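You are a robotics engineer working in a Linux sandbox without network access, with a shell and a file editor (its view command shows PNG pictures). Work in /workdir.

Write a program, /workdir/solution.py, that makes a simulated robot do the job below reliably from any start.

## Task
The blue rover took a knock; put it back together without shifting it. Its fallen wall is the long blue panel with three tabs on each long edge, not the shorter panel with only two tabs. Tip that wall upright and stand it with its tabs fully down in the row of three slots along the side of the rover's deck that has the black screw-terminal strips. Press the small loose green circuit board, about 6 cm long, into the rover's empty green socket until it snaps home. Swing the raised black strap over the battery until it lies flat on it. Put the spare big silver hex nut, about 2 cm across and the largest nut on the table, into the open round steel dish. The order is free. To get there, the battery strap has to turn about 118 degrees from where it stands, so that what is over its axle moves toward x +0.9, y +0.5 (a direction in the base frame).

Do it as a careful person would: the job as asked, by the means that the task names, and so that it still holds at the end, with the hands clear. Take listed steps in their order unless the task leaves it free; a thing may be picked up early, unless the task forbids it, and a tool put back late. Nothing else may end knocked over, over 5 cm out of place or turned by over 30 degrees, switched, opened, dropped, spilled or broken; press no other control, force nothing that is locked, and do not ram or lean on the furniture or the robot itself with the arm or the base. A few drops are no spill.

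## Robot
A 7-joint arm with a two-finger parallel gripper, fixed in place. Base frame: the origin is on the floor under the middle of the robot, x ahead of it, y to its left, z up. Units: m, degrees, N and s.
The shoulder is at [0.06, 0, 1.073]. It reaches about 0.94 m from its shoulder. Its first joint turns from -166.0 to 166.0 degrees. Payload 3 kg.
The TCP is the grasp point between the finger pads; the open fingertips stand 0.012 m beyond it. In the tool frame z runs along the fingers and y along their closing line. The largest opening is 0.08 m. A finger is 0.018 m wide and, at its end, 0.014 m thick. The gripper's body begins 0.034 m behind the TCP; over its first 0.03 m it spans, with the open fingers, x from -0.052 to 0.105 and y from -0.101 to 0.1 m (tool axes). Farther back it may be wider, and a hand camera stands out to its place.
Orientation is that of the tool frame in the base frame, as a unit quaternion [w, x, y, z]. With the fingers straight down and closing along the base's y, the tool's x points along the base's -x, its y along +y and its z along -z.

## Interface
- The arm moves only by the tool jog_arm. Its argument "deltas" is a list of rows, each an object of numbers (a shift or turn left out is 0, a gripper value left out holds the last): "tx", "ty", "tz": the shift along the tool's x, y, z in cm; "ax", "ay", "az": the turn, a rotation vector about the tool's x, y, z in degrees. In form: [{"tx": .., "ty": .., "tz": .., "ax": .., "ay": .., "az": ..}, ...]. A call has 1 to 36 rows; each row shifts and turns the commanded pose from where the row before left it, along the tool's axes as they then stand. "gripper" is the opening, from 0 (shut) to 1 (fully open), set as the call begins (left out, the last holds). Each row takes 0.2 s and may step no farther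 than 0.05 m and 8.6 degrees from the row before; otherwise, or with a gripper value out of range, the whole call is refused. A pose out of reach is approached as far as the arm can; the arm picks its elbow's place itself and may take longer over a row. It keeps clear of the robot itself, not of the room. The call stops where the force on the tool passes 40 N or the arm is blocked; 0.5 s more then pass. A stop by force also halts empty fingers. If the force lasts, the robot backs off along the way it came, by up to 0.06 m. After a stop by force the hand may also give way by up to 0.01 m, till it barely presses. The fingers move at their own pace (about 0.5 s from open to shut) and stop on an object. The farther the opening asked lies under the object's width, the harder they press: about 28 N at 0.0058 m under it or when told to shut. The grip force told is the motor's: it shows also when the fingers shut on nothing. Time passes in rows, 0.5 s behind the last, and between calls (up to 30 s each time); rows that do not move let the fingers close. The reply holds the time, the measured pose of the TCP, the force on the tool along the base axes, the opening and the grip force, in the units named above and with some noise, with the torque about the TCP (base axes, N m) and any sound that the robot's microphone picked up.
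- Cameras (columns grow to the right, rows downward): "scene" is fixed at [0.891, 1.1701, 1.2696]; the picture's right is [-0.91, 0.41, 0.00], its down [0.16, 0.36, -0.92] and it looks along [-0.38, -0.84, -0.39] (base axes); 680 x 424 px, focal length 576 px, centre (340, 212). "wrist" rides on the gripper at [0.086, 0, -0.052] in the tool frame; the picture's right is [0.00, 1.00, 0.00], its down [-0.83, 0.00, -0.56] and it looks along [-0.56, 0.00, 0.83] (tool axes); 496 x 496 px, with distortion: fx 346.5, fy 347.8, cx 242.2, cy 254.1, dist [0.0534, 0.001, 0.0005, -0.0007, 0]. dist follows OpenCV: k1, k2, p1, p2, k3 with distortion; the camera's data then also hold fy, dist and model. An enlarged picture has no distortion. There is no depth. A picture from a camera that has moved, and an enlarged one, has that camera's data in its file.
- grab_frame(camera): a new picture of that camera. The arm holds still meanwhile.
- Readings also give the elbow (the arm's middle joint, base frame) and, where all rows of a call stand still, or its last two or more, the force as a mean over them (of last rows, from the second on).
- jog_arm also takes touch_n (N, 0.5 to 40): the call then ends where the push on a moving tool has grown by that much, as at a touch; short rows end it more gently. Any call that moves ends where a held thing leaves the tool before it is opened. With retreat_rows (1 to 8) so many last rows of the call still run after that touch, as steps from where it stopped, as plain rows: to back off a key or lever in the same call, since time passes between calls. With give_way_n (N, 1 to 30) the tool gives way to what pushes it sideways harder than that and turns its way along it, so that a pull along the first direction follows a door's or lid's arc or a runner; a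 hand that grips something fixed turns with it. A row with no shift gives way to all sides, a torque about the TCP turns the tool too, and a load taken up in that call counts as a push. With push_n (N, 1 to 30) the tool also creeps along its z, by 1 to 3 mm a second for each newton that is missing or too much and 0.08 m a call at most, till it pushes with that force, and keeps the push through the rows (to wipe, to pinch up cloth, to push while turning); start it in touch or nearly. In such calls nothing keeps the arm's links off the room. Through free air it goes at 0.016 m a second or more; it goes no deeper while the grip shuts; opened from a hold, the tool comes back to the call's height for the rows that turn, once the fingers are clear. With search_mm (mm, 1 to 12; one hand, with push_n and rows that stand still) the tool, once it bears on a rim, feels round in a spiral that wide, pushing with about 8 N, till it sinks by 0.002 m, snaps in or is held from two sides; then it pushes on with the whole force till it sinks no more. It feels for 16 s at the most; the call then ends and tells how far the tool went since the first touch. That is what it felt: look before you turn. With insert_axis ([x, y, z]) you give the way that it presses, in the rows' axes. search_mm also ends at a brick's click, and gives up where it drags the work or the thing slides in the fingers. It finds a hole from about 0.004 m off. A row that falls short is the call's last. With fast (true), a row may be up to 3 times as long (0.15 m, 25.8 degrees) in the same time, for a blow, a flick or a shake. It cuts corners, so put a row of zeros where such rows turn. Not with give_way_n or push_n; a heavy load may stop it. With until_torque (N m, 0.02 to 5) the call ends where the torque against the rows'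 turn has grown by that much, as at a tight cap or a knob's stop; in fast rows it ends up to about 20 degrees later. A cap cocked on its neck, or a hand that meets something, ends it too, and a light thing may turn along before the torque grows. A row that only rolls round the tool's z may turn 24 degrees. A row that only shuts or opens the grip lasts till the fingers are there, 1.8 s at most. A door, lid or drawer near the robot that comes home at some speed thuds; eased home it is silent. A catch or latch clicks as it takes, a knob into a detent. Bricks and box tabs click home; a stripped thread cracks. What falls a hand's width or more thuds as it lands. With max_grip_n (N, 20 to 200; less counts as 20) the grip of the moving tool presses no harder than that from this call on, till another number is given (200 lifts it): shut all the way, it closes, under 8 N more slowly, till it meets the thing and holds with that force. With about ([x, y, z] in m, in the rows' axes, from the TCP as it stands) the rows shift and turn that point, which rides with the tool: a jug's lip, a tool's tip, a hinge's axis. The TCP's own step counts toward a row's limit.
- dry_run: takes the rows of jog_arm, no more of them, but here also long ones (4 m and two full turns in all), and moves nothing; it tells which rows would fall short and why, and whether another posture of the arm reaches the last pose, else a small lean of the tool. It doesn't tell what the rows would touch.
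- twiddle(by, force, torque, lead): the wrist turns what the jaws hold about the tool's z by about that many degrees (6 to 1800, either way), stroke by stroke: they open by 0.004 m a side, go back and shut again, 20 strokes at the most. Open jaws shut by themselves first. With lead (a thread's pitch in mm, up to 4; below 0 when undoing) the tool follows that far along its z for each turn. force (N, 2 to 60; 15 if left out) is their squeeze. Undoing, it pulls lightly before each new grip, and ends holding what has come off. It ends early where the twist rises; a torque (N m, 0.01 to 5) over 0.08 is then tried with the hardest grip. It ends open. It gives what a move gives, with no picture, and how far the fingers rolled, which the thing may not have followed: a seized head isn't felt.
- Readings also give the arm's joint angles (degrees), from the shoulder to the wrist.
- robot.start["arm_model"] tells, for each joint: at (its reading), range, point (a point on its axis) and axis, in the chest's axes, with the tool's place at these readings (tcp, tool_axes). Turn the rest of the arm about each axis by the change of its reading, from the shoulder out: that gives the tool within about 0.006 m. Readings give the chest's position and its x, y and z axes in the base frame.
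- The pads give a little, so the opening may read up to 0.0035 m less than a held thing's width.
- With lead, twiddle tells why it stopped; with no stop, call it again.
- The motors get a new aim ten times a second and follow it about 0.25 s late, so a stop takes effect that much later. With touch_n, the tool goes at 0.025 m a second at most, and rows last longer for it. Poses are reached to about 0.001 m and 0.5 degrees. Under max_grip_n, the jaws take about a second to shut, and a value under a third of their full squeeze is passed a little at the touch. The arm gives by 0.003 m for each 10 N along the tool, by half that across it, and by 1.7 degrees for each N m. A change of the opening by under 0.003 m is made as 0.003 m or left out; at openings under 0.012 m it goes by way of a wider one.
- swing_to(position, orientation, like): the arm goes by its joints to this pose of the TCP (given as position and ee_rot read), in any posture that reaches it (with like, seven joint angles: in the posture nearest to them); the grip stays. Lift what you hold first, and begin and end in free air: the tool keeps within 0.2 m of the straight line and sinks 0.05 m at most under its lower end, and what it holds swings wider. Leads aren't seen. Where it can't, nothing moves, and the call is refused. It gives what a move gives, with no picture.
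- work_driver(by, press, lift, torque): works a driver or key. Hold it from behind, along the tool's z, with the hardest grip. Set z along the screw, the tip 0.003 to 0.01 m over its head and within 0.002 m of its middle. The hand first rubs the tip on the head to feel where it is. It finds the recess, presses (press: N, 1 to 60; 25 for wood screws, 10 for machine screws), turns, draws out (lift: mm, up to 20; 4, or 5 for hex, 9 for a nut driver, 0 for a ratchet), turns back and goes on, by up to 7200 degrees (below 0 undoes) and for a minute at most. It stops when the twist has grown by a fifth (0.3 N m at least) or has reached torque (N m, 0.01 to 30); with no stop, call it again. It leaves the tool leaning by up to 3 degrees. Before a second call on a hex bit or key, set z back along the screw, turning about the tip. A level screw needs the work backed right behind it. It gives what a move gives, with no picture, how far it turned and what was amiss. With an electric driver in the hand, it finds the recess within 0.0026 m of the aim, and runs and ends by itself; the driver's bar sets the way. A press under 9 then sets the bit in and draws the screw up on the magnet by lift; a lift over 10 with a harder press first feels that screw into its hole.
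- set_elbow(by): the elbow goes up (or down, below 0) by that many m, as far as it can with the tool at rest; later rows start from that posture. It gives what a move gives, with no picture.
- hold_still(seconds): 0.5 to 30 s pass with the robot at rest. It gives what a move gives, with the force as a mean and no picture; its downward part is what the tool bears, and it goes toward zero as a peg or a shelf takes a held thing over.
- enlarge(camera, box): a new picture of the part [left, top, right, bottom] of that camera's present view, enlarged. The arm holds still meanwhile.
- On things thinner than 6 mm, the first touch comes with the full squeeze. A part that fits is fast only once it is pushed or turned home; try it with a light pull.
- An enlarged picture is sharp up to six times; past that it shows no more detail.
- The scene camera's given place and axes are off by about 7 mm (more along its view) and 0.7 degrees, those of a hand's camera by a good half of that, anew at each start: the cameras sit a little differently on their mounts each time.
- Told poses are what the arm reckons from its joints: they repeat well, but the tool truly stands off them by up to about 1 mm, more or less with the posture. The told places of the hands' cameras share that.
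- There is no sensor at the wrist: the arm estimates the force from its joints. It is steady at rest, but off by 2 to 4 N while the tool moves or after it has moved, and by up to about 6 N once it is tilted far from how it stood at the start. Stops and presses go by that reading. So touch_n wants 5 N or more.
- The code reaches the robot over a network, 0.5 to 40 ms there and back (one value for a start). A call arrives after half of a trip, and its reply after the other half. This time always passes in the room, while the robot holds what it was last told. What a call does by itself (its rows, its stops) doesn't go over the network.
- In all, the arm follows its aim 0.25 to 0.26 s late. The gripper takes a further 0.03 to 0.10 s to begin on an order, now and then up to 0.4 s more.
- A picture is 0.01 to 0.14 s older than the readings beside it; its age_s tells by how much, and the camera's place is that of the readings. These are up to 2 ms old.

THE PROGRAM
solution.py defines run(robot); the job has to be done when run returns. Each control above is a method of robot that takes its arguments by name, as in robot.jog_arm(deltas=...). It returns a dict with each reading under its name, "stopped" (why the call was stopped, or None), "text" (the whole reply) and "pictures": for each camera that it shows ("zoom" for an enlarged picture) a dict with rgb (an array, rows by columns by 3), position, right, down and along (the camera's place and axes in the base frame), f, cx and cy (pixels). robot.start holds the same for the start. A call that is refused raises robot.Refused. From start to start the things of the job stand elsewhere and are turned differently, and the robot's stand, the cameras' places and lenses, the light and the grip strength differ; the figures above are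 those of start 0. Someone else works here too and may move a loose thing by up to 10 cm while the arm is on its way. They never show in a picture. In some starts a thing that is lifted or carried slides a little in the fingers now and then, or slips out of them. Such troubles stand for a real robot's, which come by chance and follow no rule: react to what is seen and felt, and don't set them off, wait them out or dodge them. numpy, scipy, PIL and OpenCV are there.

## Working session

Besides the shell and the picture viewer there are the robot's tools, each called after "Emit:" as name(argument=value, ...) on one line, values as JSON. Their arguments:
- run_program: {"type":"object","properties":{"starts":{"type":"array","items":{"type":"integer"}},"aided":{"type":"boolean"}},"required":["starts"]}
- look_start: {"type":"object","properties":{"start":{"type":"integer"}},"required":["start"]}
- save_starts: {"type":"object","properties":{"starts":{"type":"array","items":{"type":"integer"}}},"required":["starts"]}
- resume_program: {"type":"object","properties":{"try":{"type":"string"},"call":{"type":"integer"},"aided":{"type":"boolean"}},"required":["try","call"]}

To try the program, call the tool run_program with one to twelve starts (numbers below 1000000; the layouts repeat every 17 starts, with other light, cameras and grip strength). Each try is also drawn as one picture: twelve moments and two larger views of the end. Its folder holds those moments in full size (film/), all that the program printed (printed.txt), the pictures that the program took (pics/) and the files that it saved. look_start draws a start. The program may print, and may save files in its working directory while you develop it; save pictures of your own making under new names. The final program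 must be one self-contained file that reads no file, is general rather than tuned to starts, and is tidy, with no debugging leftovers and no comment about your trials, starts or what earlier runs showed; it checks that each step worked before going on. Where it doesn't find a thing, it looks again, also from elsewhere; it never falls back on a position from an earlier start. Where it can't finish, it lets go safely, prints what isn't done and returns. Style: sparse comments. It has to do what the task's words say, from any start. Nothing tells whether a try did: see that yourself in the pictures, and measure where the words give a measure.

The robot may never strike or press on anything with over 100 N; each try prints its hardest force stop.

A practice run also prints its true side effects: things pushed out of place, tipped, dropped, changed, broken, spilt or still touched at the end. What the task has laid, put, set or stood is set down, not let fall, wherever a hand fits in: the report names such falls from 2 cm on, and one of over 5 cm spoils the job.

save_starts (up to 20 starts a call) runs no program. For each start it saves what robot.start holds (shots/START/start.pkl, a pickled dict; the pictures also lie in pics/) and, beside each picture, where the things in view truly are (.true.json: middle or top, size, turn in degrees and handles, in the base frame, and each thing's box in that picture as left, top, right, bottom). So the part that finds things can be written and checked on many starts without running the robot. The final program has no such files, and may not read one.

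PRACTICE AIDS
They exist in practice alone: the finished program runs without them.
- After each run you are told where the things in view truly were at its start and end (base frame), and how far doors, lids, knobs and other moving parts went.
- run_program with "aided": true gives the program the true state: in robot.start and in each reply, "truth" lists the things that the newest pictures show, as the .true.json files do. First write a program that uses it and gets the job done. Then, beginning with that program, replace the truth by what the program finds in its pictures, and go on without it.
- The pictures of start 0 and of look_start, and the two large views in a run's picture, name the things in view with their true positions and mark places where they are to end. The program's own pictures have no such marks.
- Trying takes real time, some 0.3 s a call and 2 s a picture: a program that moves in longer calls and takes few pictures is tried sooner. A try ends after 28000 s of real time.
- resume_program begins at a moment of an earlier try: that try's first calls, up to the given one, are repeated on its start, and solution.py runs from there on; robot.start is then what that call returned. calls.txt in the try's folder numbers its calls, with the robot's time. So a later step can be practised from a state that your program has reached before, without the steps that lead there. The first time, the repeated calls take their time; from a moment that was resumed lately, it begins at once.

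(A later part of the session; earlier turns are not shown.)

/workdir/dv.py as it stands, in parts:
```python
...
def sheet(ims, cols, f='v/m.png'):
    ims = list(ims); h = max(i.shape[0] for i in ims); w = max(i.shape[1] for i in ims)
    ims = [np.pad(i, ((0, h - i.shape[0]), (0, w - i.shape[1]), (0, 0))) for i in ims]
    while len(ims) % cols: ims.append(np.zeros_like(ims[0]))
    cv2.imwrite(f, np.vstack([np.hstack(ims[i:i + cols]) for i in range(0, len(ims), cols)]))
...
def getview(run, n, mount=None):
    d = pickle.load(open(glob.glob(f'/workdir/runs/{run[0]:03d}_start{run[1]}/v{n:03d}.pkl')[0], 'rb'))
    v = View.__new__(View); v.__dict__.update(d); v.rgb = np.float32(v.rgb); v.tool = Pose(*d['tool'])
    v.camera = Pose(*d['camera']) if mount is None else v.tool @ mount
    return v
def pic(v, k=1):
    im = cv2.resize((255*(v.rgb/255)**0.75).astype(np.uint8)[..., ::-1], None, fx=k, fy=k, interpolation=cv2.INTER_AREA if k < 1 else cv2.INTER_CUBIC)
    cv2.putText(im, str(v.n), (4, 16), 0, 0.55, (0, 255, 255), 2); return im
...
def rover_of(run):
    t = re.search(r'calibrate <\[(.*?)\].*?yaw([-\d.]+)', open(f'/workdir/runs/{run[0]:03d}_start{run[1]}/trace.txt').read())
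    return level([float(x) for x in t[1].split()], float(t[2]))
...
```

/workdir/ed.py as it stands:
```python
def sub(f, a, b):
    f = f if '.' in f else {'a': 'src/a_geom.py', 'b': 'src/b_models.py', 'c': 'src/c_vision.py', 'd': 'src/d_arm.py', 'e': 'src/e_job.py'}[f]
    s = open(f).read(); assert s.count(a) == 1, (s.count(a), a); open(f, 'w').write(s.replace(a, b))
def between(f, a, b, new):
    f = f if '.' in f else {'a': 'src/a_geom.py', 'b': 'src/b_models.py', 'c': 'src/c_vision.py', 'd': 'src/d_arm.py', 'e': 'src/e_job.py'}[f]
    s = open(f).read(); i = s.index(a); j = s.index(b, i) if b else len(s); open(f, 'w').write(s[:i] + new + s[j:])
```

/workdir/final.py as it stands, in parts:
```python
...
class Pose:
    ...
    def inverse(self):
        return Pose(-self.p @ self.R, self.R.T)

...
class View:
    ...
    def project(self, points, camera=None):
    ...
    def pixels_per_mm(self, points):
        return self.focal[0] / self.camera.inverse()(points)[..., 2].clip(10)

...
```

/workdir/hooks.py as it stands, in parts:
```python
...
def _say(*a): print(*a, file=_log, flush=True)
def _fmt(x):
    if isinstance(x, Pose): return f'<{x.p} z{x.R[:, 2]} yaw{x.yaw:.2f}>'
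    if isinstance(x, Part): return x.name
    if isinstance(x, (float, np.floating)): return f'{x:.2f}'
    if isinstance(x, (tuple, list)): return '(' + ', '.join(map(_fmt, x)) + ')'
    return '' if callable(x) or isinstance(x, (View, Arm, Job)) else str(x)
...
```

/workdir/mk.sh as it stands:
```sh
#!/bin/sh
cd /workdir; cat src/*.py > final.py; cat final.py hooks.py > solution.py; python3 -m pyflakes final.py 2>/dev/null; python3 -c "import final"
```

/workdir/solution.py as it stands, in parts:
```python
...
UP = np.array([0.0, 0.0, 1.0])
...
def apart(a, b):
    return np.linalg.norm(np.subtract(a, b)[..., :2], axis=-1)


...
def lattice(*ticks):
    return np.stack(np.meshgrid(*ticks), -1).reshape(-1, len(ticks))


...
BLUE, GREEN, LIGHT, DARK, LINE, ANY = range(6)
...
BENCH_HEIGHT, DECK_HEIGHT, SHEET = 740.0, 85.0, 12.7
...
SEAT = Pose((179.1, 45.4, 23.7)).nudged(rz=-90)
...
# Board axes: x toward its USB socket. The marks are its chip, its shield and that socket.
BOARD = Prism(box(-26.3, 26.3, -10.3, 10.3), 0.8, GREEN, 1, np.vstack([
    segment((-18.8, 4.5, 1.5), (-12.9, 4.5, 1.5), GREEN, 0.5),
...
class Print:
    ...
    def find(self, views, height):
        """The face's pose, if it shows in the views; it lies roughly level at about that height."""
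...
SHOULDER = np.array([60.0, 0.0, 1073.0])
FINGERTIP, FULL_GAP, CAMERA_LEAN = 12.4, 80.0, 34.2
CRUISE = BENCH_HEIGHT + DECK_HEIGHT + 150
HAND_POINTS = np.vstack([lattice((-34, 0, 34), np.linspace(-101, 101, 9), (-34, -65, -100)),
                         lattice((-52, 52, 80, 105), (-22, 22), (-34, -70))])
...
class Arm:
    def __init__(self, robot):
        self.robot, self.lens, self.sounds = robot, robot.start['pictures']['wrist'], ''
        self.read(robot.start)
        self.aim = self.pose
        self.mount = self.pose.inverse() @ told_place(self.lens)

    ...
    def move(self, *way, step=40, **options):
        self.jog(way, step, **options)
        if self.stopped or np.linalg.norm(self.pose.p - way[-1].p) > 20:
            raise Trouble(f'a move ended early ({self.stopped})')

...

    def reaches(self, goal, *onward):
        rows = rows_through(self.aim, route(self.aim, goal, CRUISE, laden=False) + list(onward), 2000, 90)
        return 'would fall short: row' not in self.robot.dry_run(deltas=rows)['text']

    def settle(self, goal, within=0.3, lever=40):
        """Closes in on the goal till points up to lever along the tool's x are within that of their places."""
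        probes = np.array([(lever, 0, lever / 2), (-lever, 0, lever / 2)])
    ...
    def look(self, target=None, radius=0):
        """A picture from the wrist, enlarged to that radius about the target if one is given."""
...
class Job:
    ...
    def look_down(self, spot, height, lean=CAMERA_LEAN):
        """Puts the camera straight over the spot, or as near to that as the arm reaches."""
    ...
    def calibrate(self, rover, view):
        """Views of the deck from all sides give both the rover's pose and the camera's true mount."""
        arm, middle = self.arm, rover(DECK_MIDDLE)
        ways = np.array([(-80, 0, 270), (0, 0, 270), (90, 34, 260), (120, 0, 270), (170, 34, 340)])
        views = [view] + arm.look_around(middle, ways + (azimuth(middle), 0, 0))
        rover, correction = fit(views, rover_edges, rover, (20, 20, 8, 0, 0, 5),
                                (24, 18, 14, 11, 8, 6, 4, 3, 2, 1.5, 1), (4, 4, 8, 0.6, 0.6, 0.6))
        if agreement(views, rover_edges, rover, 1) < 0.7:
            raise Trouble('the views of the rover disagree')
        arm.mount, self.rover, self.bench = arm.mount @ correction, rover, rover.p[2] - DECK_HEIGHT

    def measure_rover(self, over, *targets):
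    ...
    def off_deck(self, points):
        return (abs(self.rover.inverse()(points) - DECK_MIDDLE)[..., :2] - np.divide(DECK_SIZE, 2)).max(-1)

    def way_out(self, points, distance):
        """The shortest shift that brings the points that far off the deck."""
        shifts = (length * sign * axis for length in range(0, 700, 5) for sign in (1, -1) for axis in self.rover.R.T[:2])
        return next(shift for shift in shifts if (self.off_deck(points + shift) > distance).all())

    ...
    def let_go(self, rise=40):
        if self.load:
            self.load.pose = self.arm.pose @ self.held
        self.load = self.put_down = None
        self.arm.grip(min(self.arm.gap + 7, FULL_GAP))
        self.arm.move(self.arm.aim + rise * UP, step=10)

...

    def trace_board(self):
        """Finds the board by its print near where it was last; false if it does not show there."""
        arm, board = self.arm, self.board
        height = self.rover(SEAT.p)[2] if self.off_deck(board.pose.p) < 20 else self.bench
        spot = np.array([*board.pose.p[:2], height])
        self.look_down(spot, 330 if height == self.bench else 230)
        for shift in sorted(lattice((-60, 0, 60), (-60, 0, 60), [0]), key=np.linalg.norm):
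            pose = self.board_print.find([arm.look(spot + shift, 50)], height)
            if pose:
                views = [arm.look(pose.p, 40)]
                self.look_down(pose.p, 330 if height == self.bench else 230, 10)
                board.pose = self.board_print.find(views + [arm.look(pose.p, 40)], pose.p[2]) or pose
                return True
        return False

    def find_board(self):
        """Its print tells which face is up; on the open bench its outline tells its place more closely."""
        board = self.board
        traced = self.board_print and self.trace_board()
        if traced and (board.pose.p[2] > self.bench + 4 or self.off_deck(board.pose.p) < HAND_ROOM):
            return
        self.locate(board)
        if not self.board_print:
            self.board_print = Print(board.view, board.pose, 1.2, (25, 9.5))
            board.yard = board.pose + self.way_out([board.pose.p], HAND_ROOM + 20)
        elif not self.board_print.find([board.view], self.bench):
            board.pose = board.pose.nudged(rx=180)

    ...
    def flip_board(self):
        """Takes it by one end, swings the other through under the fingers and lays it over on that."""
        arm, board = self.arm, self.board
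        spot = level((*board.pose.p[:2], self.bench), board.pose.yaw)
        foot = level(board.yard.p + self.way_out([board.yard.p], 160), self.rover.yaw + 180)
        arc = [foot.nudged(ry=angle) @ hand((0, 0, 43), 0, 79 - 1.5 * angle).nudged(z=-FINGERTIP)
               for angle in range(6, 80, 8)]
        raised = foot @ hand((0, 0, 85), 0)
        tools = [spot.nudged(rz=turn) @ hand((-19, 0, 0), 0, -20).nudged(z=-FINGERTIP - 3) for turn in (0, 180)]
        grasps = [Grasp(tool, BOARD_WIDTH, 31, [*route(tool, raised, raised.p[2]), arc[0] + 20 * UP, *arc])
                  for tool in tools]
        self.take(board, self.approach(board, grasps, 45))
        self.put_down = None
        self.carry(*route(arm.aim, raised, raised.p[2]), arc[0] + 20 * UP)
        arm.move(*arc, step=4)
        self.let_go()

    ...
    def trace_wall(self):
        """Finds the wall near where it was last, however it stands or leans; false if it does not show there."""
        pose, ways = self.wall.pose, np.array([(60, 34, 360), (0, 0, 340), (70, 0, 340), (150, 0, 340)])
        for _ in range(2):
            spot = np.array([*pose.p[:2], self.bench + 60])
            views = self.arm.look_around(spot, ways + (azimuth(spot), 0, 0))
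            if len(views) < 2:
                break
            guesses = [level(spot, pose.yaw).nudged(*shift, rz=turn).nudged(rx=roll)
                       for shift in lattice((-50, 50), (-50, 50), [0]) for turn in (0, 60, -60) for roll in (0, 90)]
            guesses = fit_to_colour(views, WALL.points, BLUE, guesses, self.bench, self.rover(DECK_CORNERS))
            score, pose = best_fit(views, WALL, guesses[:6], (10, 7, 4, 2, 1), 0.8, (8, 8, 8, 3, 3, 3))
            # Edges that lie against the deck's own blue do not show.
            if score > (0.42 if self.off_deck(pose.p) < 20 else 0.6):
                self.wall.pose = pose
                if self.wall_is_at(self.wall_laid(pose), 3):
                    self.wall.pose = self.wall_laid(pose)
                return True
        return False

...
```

Emit:
run_program(starts=[7], aided=true)

```text
start 7: the program ran to its end; ended at 20 s after 17 calls; force stops 0; side effects: none; picture: runs/035_start7/film.png
truly, at the start (base frame, m): slotted wall panel middle [0.198, 0.447, 0.746], turned -60.0 degrees; far deck slots top [0.438, 0.211, 0.812], turned 120.0 degrees; rover chassis middle [0.504, 0.358, 0.805], turned 120.0 degrees; battery strap middle [0.54, 0.198, 0.88], turned to 120.0 degrees (shut -3.0, open 170.0); nut middle [0.332, 0.544, 0.744], turned 135.0 degrees; steel parts dish middle [0.238, 0.606, 0.752], turned -43.0 degrees; motor nut middle [0.503, 0.17, 0.827], turned 120.0 degrees; motor nut middle [0.517, 0.143, 0.827], turned 120.0 degrees; motor nut middle [0.524, 0.183, 0.827], turned 120.0 degrees; motor nut middle [0.54, 0.155, 0.827], turned 120.0 degrees; rover battery middle [0.565, 0.236, 0.839], turned 120.0 degrees; drive wheel middle [0.484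, 0.142, 0.778], turned to 0.0 degrees (shut 0.0, open 360.0); caster nut middle [0.482, 0.326, 0.827], turned 120.0 degrees; balance wire middle [0.622, 0.085, 0.798]; motor nut middle [0.637, 0.245, 0.827], turned 120.0 degrees; balance wire middle [0.625, 0.086, 0.799]
truly, at the end (base frame, m): slotted wall panel middle [0.198, 0.447, 0.746], turned -60.0 degrees; rover chassis middle [0.504, 0.358, 0.805], turned 120.0 degrees; battery strap middle [0.54, 0.198, 0.88], turned to 120.0 degrees (shut -3.0, open 170.0); nut middle [0.332, 0.544, 0.744], turned 135.0 degrees; steel parts dish middle [0.238, 0.606, 0.752], turned -43.0 degrees
truly, parts that move: battery strap turns from -3 (shut) to 170 (open) degrees: 120 at the start, 120 to 120 on the way, 120 at the end; drive wheel turns from 0 (shut) to 360 (open) degrees: 0 at the start, 0 to 0 on the way, 0 at the end
True
False
True
True
```

```bash
cd /workdir; python3 -c "
from dv import *
sheet([pic(getview((35,7),n),1.4) for n in range(4)],2)"
```

```text
(no output)
```

View /workdir/v/m.png

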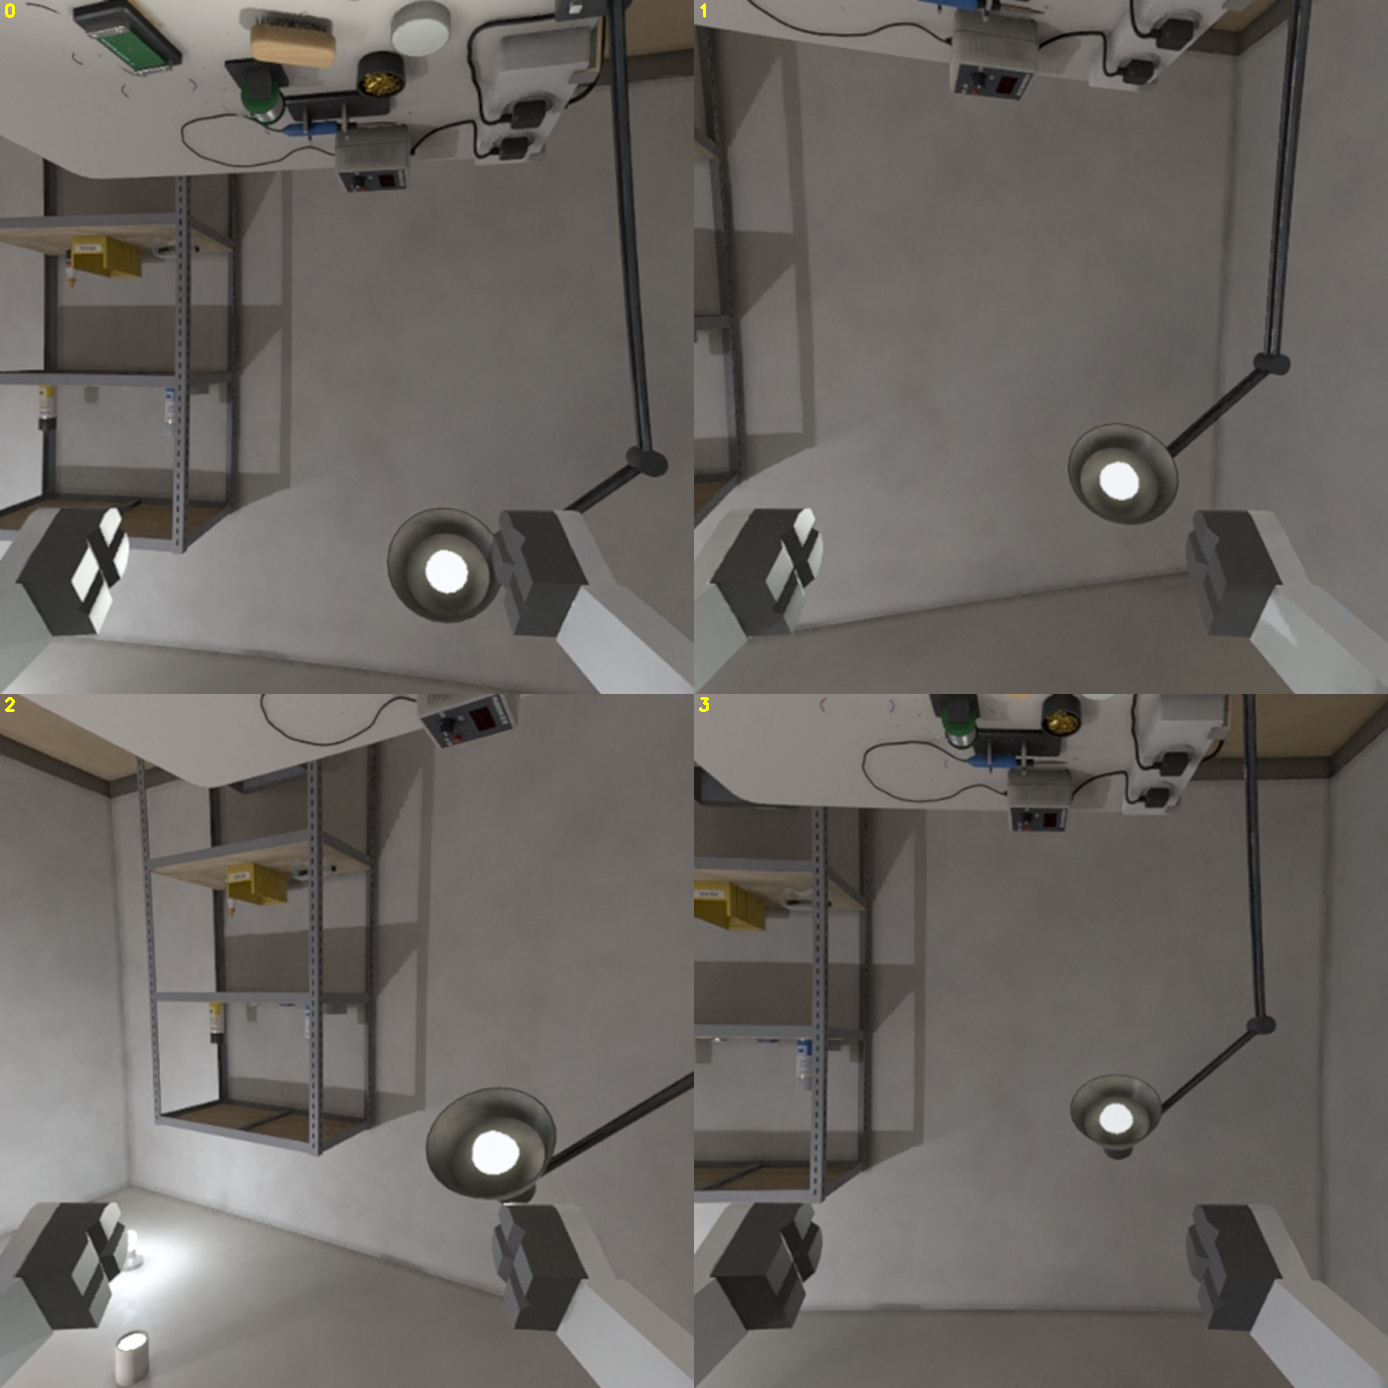

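```bash
cd /workdir; cat > t.py <<'E'
from dv import *
V=[getview((35,7),n) for n in range(4)]
off=[(0,0),(694,0),(0,694),(694,694)]
def tri(px):
    f=lambda x: np.concatenate([V[i].project(x[None])[0]-(np.array(p)-off[i])/1.4 for i,p in px.items()])
    r=least_squares(f,np.array([50,750,1300.])); return r.x, abs(r.fun).max()
r=rover_of((34,7))
for n,px in dict(bulb={0:(446,571),1:(1119,480),2:(494,1152),3:(1116,1118)}, rim={0:(444,564),1:(1123,473),2:(491,1143),3:(1116,1110)}, elbow={0:(646,461),1:(1271,363),3:(1261,1024)}).items():
    x,e=tri(px); print(n,x,e,r.inverse()(x), 'diam', 112/1.4/V[0].pixels_per_mm(x))
E
python3 t.py
```

```text
bulb [  64.87  655.37 1361.48] 0.680706405739727 [-97.95 571.56 536.58] diam 134.04640538971185
rim [  74.45  647.82 1348.44] 1.2479353290103177 [-93.49 560.21 523.54] diam 131.33764411150102
elbow [ -88.26  506.65 1222.21] 0.9350696856305944 [-305.18  520.38  397.31] diam 125.99292459742416
```

```bash
cd /workdir; grep -h "fit board" runs/033*/trace.txt | awk '{print $4}' | sort | tr '\n' ' '; cat > t.py <<'E'
from ed import *
sub('d', "FINGERTIP, FULL_GAP, CAMERA_LEAN = 12.4, 80.0, 34.2\nCRUISE = BENCH_HEIGHT + DECK_HEIGHT + 150\n",
 "FINGERTIP, WRIST, FULL_GAP, CAMERA_LEAN = 12.4, -210.0, 80.0, 34.2\nCRUISE = BENCH_HEIGHT + DECK_HEIGHT + 150\n")
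sub('d', "        self.aim = self.pose\n        self.mount", "        self.aim, self.hub = self.pose, None\n        self.mount")
sub('d', """    def reaches(self, goal, *onward):
""", """    def reaches(self, goal, *onward):
        # A lamp hangs over the side of the bench, so the wrist rises high only near the hub of the work.
        wrist = goal((0, 0, WRIST))
        if self.hub is not None and wrist[2] + WRIST > CRUISE + 15 and apart(wrist, self.hub) > 420:
            return False
""")
sub('e', """        arm.mount, self.rover, self.bench = arm.mount @ correction, rover, rover.p[2] - DECK_HEIGHT
""", """        arm.mount, arm.hub = arm.mount @ correction, middle
        self.rover, self.bench = rover, rover.p[2] - DECK_HEIGHT
""")
sub('e', "[(60, 34, 360), (0, 0, 340), (70, 0, 340), (150, 0, 340)]", "[(-60, 34, 360), (0, 0, 340), (70, 0, 340), (150, 0, 340)]")
sub('e', "self.arm.move(self.arm.aim + rise * UP, step=10)", "self.arm.move(self.arm.aim + UP * np.clip(CRUISE - self.arm.aim.p[2], 0, rise), step=10)")
sub('b', "0.8, GREEN, 1, np.vstack", "0.8, GREEN, 0.5, np.vstack")
E
python3 t.py; cat >> hooks.py <<'E'
_rch = Arm.reaches
def _rch2(self, goal, *on):
    d = self.robot.dry_run; txt = []
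    class R:
        def __getattr__(s, n): return getattr(robot, n)
        def dry_run(s, **k):
            r = d(**k); txt.append(r['text']); return r
    robot = self.robot; self.robot = R()
    try: ok = _rch(self, goal, *on)
    finally: self.robot = robot
    if not ok: _say('  unreachable', _fmt(goal), len(on), [t[t.find('would fall short'):][:330] for t in txt])
    return ok
Arm.reaches = _rch2
E
./mk.sh; cat h_drop.py >> solution.py; echo "MODE='flip'" >> solution.py
```

```text
0.10 0.10 0.11 0.11 0.11 0.11 0.11 0.12 0.12 0.16 0.19 0.24 0.29 0.29 0.29 0.29 0.29 0.30 0.30 0.30 0.30 0.30 0.32 0.32 0.32 0.34 0.36 0.37 0.38 0.80 0.80 0.82 0.83 0.83 0.84 0.84 0.84 0.84 0.85 0.85 0.85 0.85 0.85 0.86 0.86 0.86 0.86 0.86 0.86 0.86 0.86 0.87 0.88 0.89 0.91 
```

Emit:
run_program(starts=[1,7], aided=true)

```text
start 1: the program ran to its end; ended at 458 s after 408 calls; force stops 0; side effects: none; picture: runs/036_start1/film.png
truly, at the start (base frame, m): slotted wall panel middle [0.269, 0.518, 0.746], turned -60.0 degrees; far deck slots top [0.508, 0.282, 0.812], turned 120.0 degrees; rover chassis middle [0.574, 0.429, 0.805], turned 120.0 degrees; battery strap middle [0.61, 0.269, 0.88], turned to 120.0 degrees (shut -3.0, open 170.0); nut middle [0.403, 0.615, 0.744], turned 135.0 degrees; steel parts dish middle [0.332, 0.709, 0.752], turned 137.0 degrees; motor nut middle [0.573, 0.241, 0.827], turned 120.0 degrees; motor nut middle [0.595, 0.254, 0.827], turned 120.0 degrees; motor nut middle [0.587, 0.214, 0.827], turned 120.0 degrees; rover battery middle [0.636, 0.307, 0.839], turned 120.0 degrees; motor nut middle [0.611, 0.226, 0.827], turned 120.0 degrees
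truly, at the end (base frame, m): slotted wall panel middle [0.269, 0.518, 0.746], turned -60.0 degrees; far deck slots top [0.508, 0.282, 0.812], turned 120.0 degrees; rover chassis middle [0.574, 0.429, 0.805], turned 120.0 degrees; battery strap middle [0.61, 0.269, 0.88], turned to 120.0 degrees (shut -3.0, open 170.0); nut middle [0.33, 0.709, 0.751], turned 136.0 degrees; steel parts dish middle [0.329, 0.711, 0.752], turned 138.0 degrees; battery return lead middle [0.746, 0.166, 0.796]; battery power lead middle [0.737, 0.16, 0.799]; main switch middle [0.916, 0.152, 0.774], slid to 0.0 (shut 0.0, open 0.01); start button middle [0.774, 0.013, 0.788], slid to -0.0 (shut 0.0, open 0.002); balance wire middle [0.701, 0.16, 0.798]; balance wire middle [0.698, 0.158, 0.798]; balance wire middle [0.696, 0.157, 0.799]; cell button middle [0.893, 0.066, 0.759], slid to -0.0 (shut 0.0, open 0.002); balance wire middle [0.693, 0.156, 0.798]; switch box middle [0.902, 0.166, 0.755], turned 135.0 degrees
truly, parts that move: battery strap turns from -3 (shut) to 170 (open) degrees: 120 at the start, 120 to 120 on the way, 120 at the end; drive wheel turns from 0 (shut) to 360 (open) degrees: 0 at the start, 0 to 0 on the way, 0 at the end; test button slides from 0 (shut) to 1 (open) mm: -0 at the start, -0 to -0 on the way, -0 at the end; brass wool slides from 0 (shut) to 11 (open) mm: -0 at the start, -0 to -0 on the way, -0 at the end; work lamp switch slides from 0 (shut) to 8 (open) mm: 8 at the start, 8 to 8 on the way, 8 at the end; glue gun trigger slides from 0 (shut) to 8 (open) mm: -0 at the start, -0 to -0 on the way, -0 at the end; glue gun switch slides from 0 (shut) to 8 (open) mm: 0 at the start, 0 to 0 on the way, 0 at the end; reverse switch slides from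 0 (shut) to 3 (open) mm: 0 at the start, 0 to 0 on the way, 0 at the end
flip_board [ 79.3 259.7 -84.2] z [0. 0. 1.]
T: a move ended early (stopped in row 6: the held thing left the tool; th [ 74. 283. -10.]
 board True [ 86.3 267.7 -85. ] z [0.02 0.   1.  ] true (array([ 85.6, 266.4, -82.5]), 68, 0)
lay_board [ 85.9 267.9 -84.2] z [0. 0. 1.]
T: a move ended early (stopped in row 17: the held thing left the tool; t [ 96. 242.  58.]
 board False [ 96.  242.   45.5] z [ 0. -0.  1.] true (array([ 98.2, 246.3, -82.5]), 39, 179)
flip_board [ 99.4 247.6 -84.2] z [ 0. -0. -1.]
 board True [ 61.2 298.5 -84.7] z [-0.01  0.01  1.  ] true (array([ 61.4, 298.1, -82.5]), -182, 0)
lay_board [ 61.7 298.9 -84.2] z [0. 0. 1.]
T: a move ended early (stopped in row 28: the held thing left the tool; t [157.  93.  58.]
 board False [156.7  93.2  45.7] z [0. 0. 1.] true (array([145.5, 113.9,  23.5]), 111, 18)
T: the board was not found [ 219. -310.  223.]
 board True [155.5 100.3 181.8] z [-0.74  0.66  0.15] true (array([145.5, 113.9,  23.5]), 111, 18)
level_board [155.5 100.3 181.8] z [-0.74  0.66  0.15]
T: the board is not in the fingers [156. 100. 192.]
 board False [155.2 100.1 181.8] z [-0.74  0.66  0.15] true (array([145.5, 113.9,  23.5]), 111, 18)
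T: the board was not found [ 218. -308.  223.]
 board False [155.2 100.1 181.8] z [-0.74  0.66  0.15] true (array([145.5, 113.9,  23.5]), 111, 18)
T: the board was not found [ 218. -307.  222.]
 board False [155.2 100.1 181.8] z [-0.74  0.66  0.15] true (array([145.5, 113.9,  23.5]), 111, 18)
T: the board was not found [ 218. -309.  222.]
the board was not found

start 7: the program ran to its end; ended at 144 s after 119 calls; force stops 0; side effects: none; picture: runs/036_start7/film.png
truly, at the start (base frame, m): slotted wall panel middle [0.198, 0.447, 0.746], turned -60.0 degrees; far deck slots top [0.438, 0.211, 0.812], turned 120.0 degrees; rover chassis middle [0.504, 0.358, 0.805], turned 120.0 degrees; battery strap middle [0.54, 0.198, 0.88], turned to 120.0 degrees (shut -3.0, open 170.0); nut middle [0.332, 0.544, 0.744], turned 135.0 degrees; steel parts dish middle [0.238, 0.606, 0.752], turned -43.0 degrees; motor nut middle [0.503, 0.17, 0.827], turned 120.0 degrees; motor nut middle [0.517, 0.143, 0.827], turned 120.0 degrees; motor nut middle [0.524, 0.183, 0.827], turned 120.0 degrees; motor nut middle [0.54, 0.155, 0.827], turned 120.0 degrees; rover battery middle [0.565, 0.236, 0.839], turned 120.0 degrees; drive wheel middle [0.484, 0.142, 0.778], turned to 0.0 degrees (shut 0.0, open 360.0); caster nut middle [0.482, 0.326, 0.827], turned 120.0 degrees; balance wire middle [0.622, 0.085, 0.798]; motor nut middle [0.637, 0.245, 0.827], turned 120.0 degrees; balance wire middle [0.625, 0.086, 0.799]
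truly, at the end (base frame, m): slotted wall panel middle [0.198, 0.447, 0.746], turned -60.0 degrees; rover chassis middle [0.504, 0.358, 0.805], turned 120.0 degrees; battery strap middle [0.54, 0.198, 0.88], turned to 120.2 degrees (shut -3.0, open 170.0); nut middle [0.238, 0.608, 0.751], turned 135.0 degrees; steel parts dish middle [0.238, 0.606, 0.752], turned -43.0 degrees; controller module middle [0.57, 0.341, 0.849], turned 120.0 degrees; reverse switch middle [0.518, 0.319, 0.837], slid to 0.0 (shut 0.0, open 0.003); caster nut middle [0.531, 0.354, 0.827], turned 120.0 degrees; light switch middle [0.515, 0.317, 0.837], slid to 0.0 (shut 0.0, open 0.003); test button middle [0.507, 0.333, 0.835], slid to -0.0 (shut 0.0, open 0.001); caster nut middle [0.483, 0.326, 0.827], turned 120.0 degrees; rover battery middle [0.565, 0.236, 0.839], turned 120.0 degrees; motor nut middle [0.662, 0.257, 0.827], turned 120.0 degrees; timber stand middle [0.56, 0.251, 0.776], turned 120.0 degrees; motor nut middle [0.677, 0.231, 0.827], turned 120.0 degrees; motor nut middle [0.524, 0.183, 0.827], turned 120.0 degrees
truly, parts that move: battery strap turns from -3 (shut) to 170 (open) degrees: 120 at the start, 120 to 120.2 on the way, 120.2 at the end; drive wheel turns from 0 (shut) to 360 (open) degrees: 0 at the start, 0 to 0 on the way, 0 at the end; test button slides from 0 (shut) to 1 (open) mm: -0 at the start, -0 to -0 on the way, -0 at the end; work lamp switch slides from 0 (shut) to 8 (open) mm: 8 at the start, 8 to 8 on the way, 8 at the end; brass wool slides from 0 (shut) to 11 (open) mm: -0 at the start, -0 to -0 on the way, -0 at the end; reverse switch slides from 0 (shut) to 3 (open) mm: 0 at the start, 0 to 0 on the way, 0 at the end; light switch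 slides from 0 (shut) to 3 (open) mm: 0 at the start, 0 to 0 on the way, 0 at the end; glue gun trigger slides from 0 (shut) to 8 (open) mm: -0 at the start, -0 to -0 on the way, -0 at the end
flip_board [ 78.2 259.4 -84.2] z [0. 0. 1.]
T: there is no way to the board [ 53. 406. 209.]
 board True [ 78.4 258.6 -84.1] z [0. 0. 1.] true (array([ 78.6, 258.4, -83.1]), 105, 0)
lay_board [ 78.5 257.9 -84.2] z [0. 0. 1.]
 board True [179.5  45.2  23.3] z [ 0. -0.  1.] true (array([179.7,  45.2,  24.9]), 90, 0)
None
```

```bash
cd /workdir; grep -h "unreach\|fit board" runs/036*/trace.txt | cut -c1-450
```

```text
  unreachable <[ 308.45  552.08 1046.97] z[ 0.54  0.17 -0.83] yaw17.52> 0 []
  unreachable <[ 304.08  675.74 1046.97] z[ 0.29  0.48 -0.83] yaw59.11> 0 []
  unreachable <[ 289.39  697.31 1046.97] z[ 0.51  0.23 -0.83] yaw24.11> 0 []
  unreachable <[ 292.72  730.35 1046.97] z[ 0.53 -0.2  -0.83] yaw-20.89> 0 []
  unreachable <[ 293.47  729.23 1046.97] z[ 0.52 -0.2  -0.83] yaw-20.98> 0 []
   fit board v19 0.87 <[444.91 545.94 740.25] z[0. 0. 1.] yaw-44.86>
   fit board v26 0.89 <[446.47 556.38 740.25] z[0. 0. 1.] yaw-81.07>
   fit board v27 0.87 <[446.59 555.58 740.25] z[0. 0. 1.] yaw-81.03>
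   fit board v40 0.73 <[468.36 545.8  740.25] z[0. 0. 1.] yaw70.62>
   fit board v47 0.86 <[409.84 570.81 740.25] z[0. 0. 1.] yaw28.83>
   fit board v48 0.77 <[409.99 570.08 740.25] z[0. 0. 1.] yaw28.87>
   fit board v62 0.41 <[458.8  928.73 740.25] z[0. 0. 1.] yaw53.15>
   fit board v63 0.15 <[287.26 916.37 740.25] z[0. 0. 1.] yaw-129.21>
   fit board v64 0.35 <[424.25 942.41 740.25] z[0. 0. 1.] yaw-36.87>
  unreachable <[ 587.72  653.62 1046.97] z[-0.45  0.33 -0.83] yaw144.02> 0 ['would fall short: row 3, 4 (row 3: the arm is stretched; short by 0.07 m and 2.0 degrees; no clear posture reaches the last pose from here)']
  unreachable <[ 524.6   713.18 1046.97] z[ 0.45 -0.33 -0.83] yaw-35.98> 0 []
   fit board v67 0.10 <[440.42 919.94 740.25] z[0. 0. 1.] yaw14.13>
   fit board v69 0.07 <[783.69  25.74 740.25] z[0. 0. 1.] yaw91.69>
   fit board v71 0.08 <[741.37  -1.33 740.25] z[0. 0. 1.] yaw13.07>
   fit board v90 0.41 <[458.7  927.69 740.25] z[0. 0. 1.] yaw-126.91>
   fit board v91 0.16 <[290.8  919.78 740.25] z[0. 0. 1.] yaw-127.87>
   fit board v92 0.34 <[424.18 941.52 740.25] z[0. 0. 1.] yaw143.07>
  unreachable <[ 587.72  653.62 1046.97] z[-0.45  0.33 -0.83] yaw144.02> 0 ['would fall short: row 3, 4 (row 3: the arm is stretched; short by 0.072 m and 2.0 degrees; no clear posture reaches the last pose from here)']
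  unreachable <[ 524.6   713.18 1046.97] z[ 0.45 -0.33 -0.83] yaw-35.98> 0 []
   fit board v95 0.41 <[449.6  938.04 740.25] z[0. 0. 1.] yaw53.15>
   fit board v96 0.35 <[414.13 945.63 740.25] z[0. 0. 1.] yaw141.09>
   fit board v98 0.08 <[772.8   19.62 740.25] z[0. 0. 1.] yaw2.31>
   fit board v100 0.08 <[740.66  -1.14 740.25] z[0. 0. 1.] yaw-170.35>
   fit board v114 0.40 <[458.72 927.68 740.25] z[0. 0. 1.] yaw-126.84>
   fit board v115 0.15 <[287.04 914.76 740.25] z[0. 0. 1.] yaw-129.04>
   fit board v116 0.16 <[424.37 943.94 740.25] z[0. 0. 1.] yaw-48.22>
  unreachable <[ 587.72  653.62 1046.97] z[-0.45  0.33 -0.83] yaw144.02> 0 ['would fall short: row 3, 4 (row 3: the arm is stretched; short by 0.071 m and 2.0 degrees; no clear posture reaches the last pose from here)']
  unreachable <[ 524.6   713.18 1046.97] z[ 0.45 -0.33 -0.83] yaw-35.98> 0 []
   fit board v119 0.37 <[445.28 932.67 740.25] z[0. 0. 1.] yaw53.09>
   fit board v120 0.35 <[413.25 945.29 740.25] z[0. 0. 1.] yaw142.03>
   fit board v122 0.10 <[787.49  36.12 740.25] z[0. 0. 1.] yaw81.07>
   fit board v124 0.08 <[740.83   0.46 740.25] z[0. 0. 1.] yaw5.12>
   fit board v138 0.53 <[461.97 932.69 740.25] z[0. 0. 1.] yaw53.22>
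   fit board v139 0.14 <[288.67 917.22 740.25] z[0. 0. 1.] yaw51.20>
   fit board v140 0.15 <[423.76 943.46 740.25] z[0. 0. 1.] yaw-49.62>
  unreachable <[ 587.72  653.62 1046.97] z[-0.45  0.33 -0.83] yaw144.02> 0 ['would fall short: row 3, 4 (row 3: the arm is stretched; short by 0.072 m and 2.0 degrees; no clear posture reaches the last pose from here)']
  unreachable <[ 524.6   713.18 1046.97] z[ 0.45 -0.33 -0.83] yaw-35.98> 0 []
   fit board v143 0.14 <[440.98 917.93 740.25] z[0. 0. 1.] yaw-171.65>
   fit board v145 0.07 <[783.43  25.62 740.25] z[0. 0. 1.] yaw91.36>
   fit board v147 0.07 <[740.79  -3.38 740.25] z[0. 0. 1.] yaw16.27>
  unreachable <[ 247.19  490.79 1034.7 ] z[ 0.53  0.19 -0.83] yaw20.28> 0 []
  unreachable <[ 213.87  569.09 1034.7 ] z[ 0.25  0.5  -0.83] yaw63.55> 0 []
  unreachable <[ 197.47  589.98 1034.7 ] z[ 0.49  0.27 -0.83] yaw28.55> 0 []
  unreachable <[ 198.56  623.76 1034.7 ] z[ 0.54 -0.16 -0.83] yaw-16.45> 0 []
  unreachable <[ 198.08  623.3  1034.7 ] z[ 0.54 -0.16 -0.83] yaw-16.42> 0 []
   fit board v19 0.92 <[374.19 474.59 740.94] z[0. 0. 1.] yaw-45.04>
   fit board v26 0.94 <[375.13 473.48 740.94] z[0. 0. 1.] yaw-44.99>
   fit board v27 0.90 <[374.89 473.92 740.94] z[0. 0. 1.] yaw-45.01>
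```

```bash
cd /workdir; grep -n "trace_board\|locate board" runs/036_start1/trace.txt | cut -c1-130; cat > t.py <<'E'
from dv import *
sheet([pic(getview((36,1),n),0.9) for n in (19,40,51,52,53,54,55,56)],4)
E
python3 t.py
```

```text
33:v19 locate board <[444.91 545.94 740.25] z[0. 0. 1.] yaw-44.86> rel [ 79.25 259.67 -84.2 ]
41:v24 trace_board True <[-222.35  -92.82 -108.69] z[-0.    0.02  1.  ] yaw-21.57>
43:v26 locate board <[446.47 556.38 740.25] z[0. 0. 1.] yaw-81.07> rel [ 85.89 267.87 -84.2 ]
55:v38 trace_board False <[-196.65  -83.11   21.8 ] z[0. 0. 1.] yaw-60.47>
57:v40 locate board <[468.36 545.8  740.25] z[0. 0. 1.] yaw70.62> rel [ 99.37 247.64 -84.2 ]
65:v45 trace_board True <[-253.15 -117.89 -108.39] z[-0.01 -0.01  1.  ] yaw88.45>
67:v47 locate board <[409.84 570.81 740.25] z[0. 0. 1.] yaw28.83> rel [ 61.67 298.9  -84.2 ]
79:v59 trace_board False <[-47.77 -22.4   22.  ] z[-0.  0.  1.] yaw16.78>
94:v76 trace_board True <[-54.94 -23.63 158.12] z[-0.66 -0.74  0.15] yaw138.83>
103:v87 trace_board False <[-54.65 -23.89 158.12] z[-0.66 -0.74  0.15] yaw138.83>
118:v111 trace_board False <[-54.65 -23.89 158.12] z[-0.66 -0.74  0.15] yaw138.83>
133:v135 trace_board False <[-54.65 -23.89 158.12] z[-0.66 -0.74  0.15] yaw138.83>
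```

View /workdir/v/m.png

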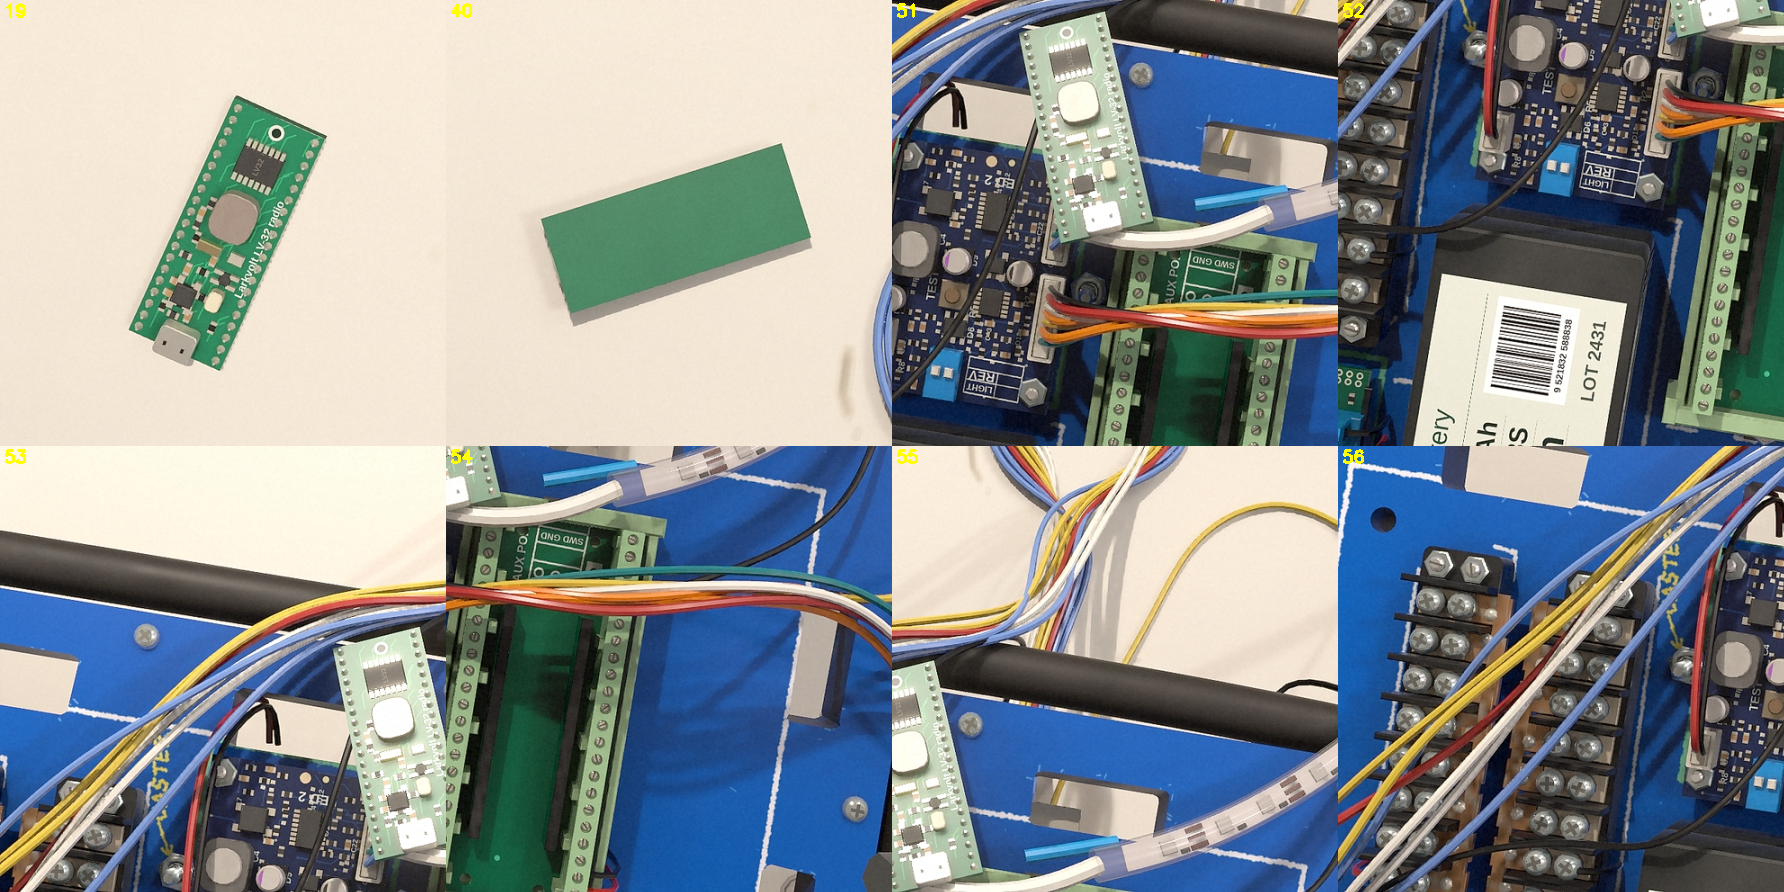

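```bash
cd /workdir; cat > t.py <<'E'
from ed import *
between('e', "    def trace_board(self):", "    def find_board(self):", '''    def trace_board(self):
        """Finds the board by its print near where it was last; false if it does not show there."""
        arm, board = self.arm, self.board
        height = self.rover(SEAT.p)[2] if self.off_deck(board.pose.p) < 20 else self.bench
        spot, distance = np.array([*board.pose.p[:2], height]), 330 if height == self.bench else 230
        # Glare may hide the print from one side.
        leans = (CAMERA_LEAN, 10, 52)
        for lean in leans:
            self.look_down(spot, distance, lean)
            for shift in sorted(lattice((-60, 0, 60), (-60, 0, 60), [0]), key=np.linalg.norm):
                pose = self.board_print.find([arm.look(spot + shift, 50)], height)
                if pose and self.bench - 15 < pose.p[2] < self.rover.p[2] + 55:
                    views = [arm.look(pose.p, 40) for lean in leans if self.look_down(pose.p, distance, lean)]
                    board.pose = self.board_print.find(views, pose.p[2]) or pose
                    return True
        return False

''')
sub('e', "self.way_out([board.yard.p], 160)", "self.way_out([board.yard.p], 140)")
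sub('e', "79 - 1.5 * angle", "80 - 1.7 * angle")
E
python3 t.py; ./mk.sh; cat h_drop.py >> solution.py; echo "MODE='board'" >> solution.py
```

```text
(no output)
```

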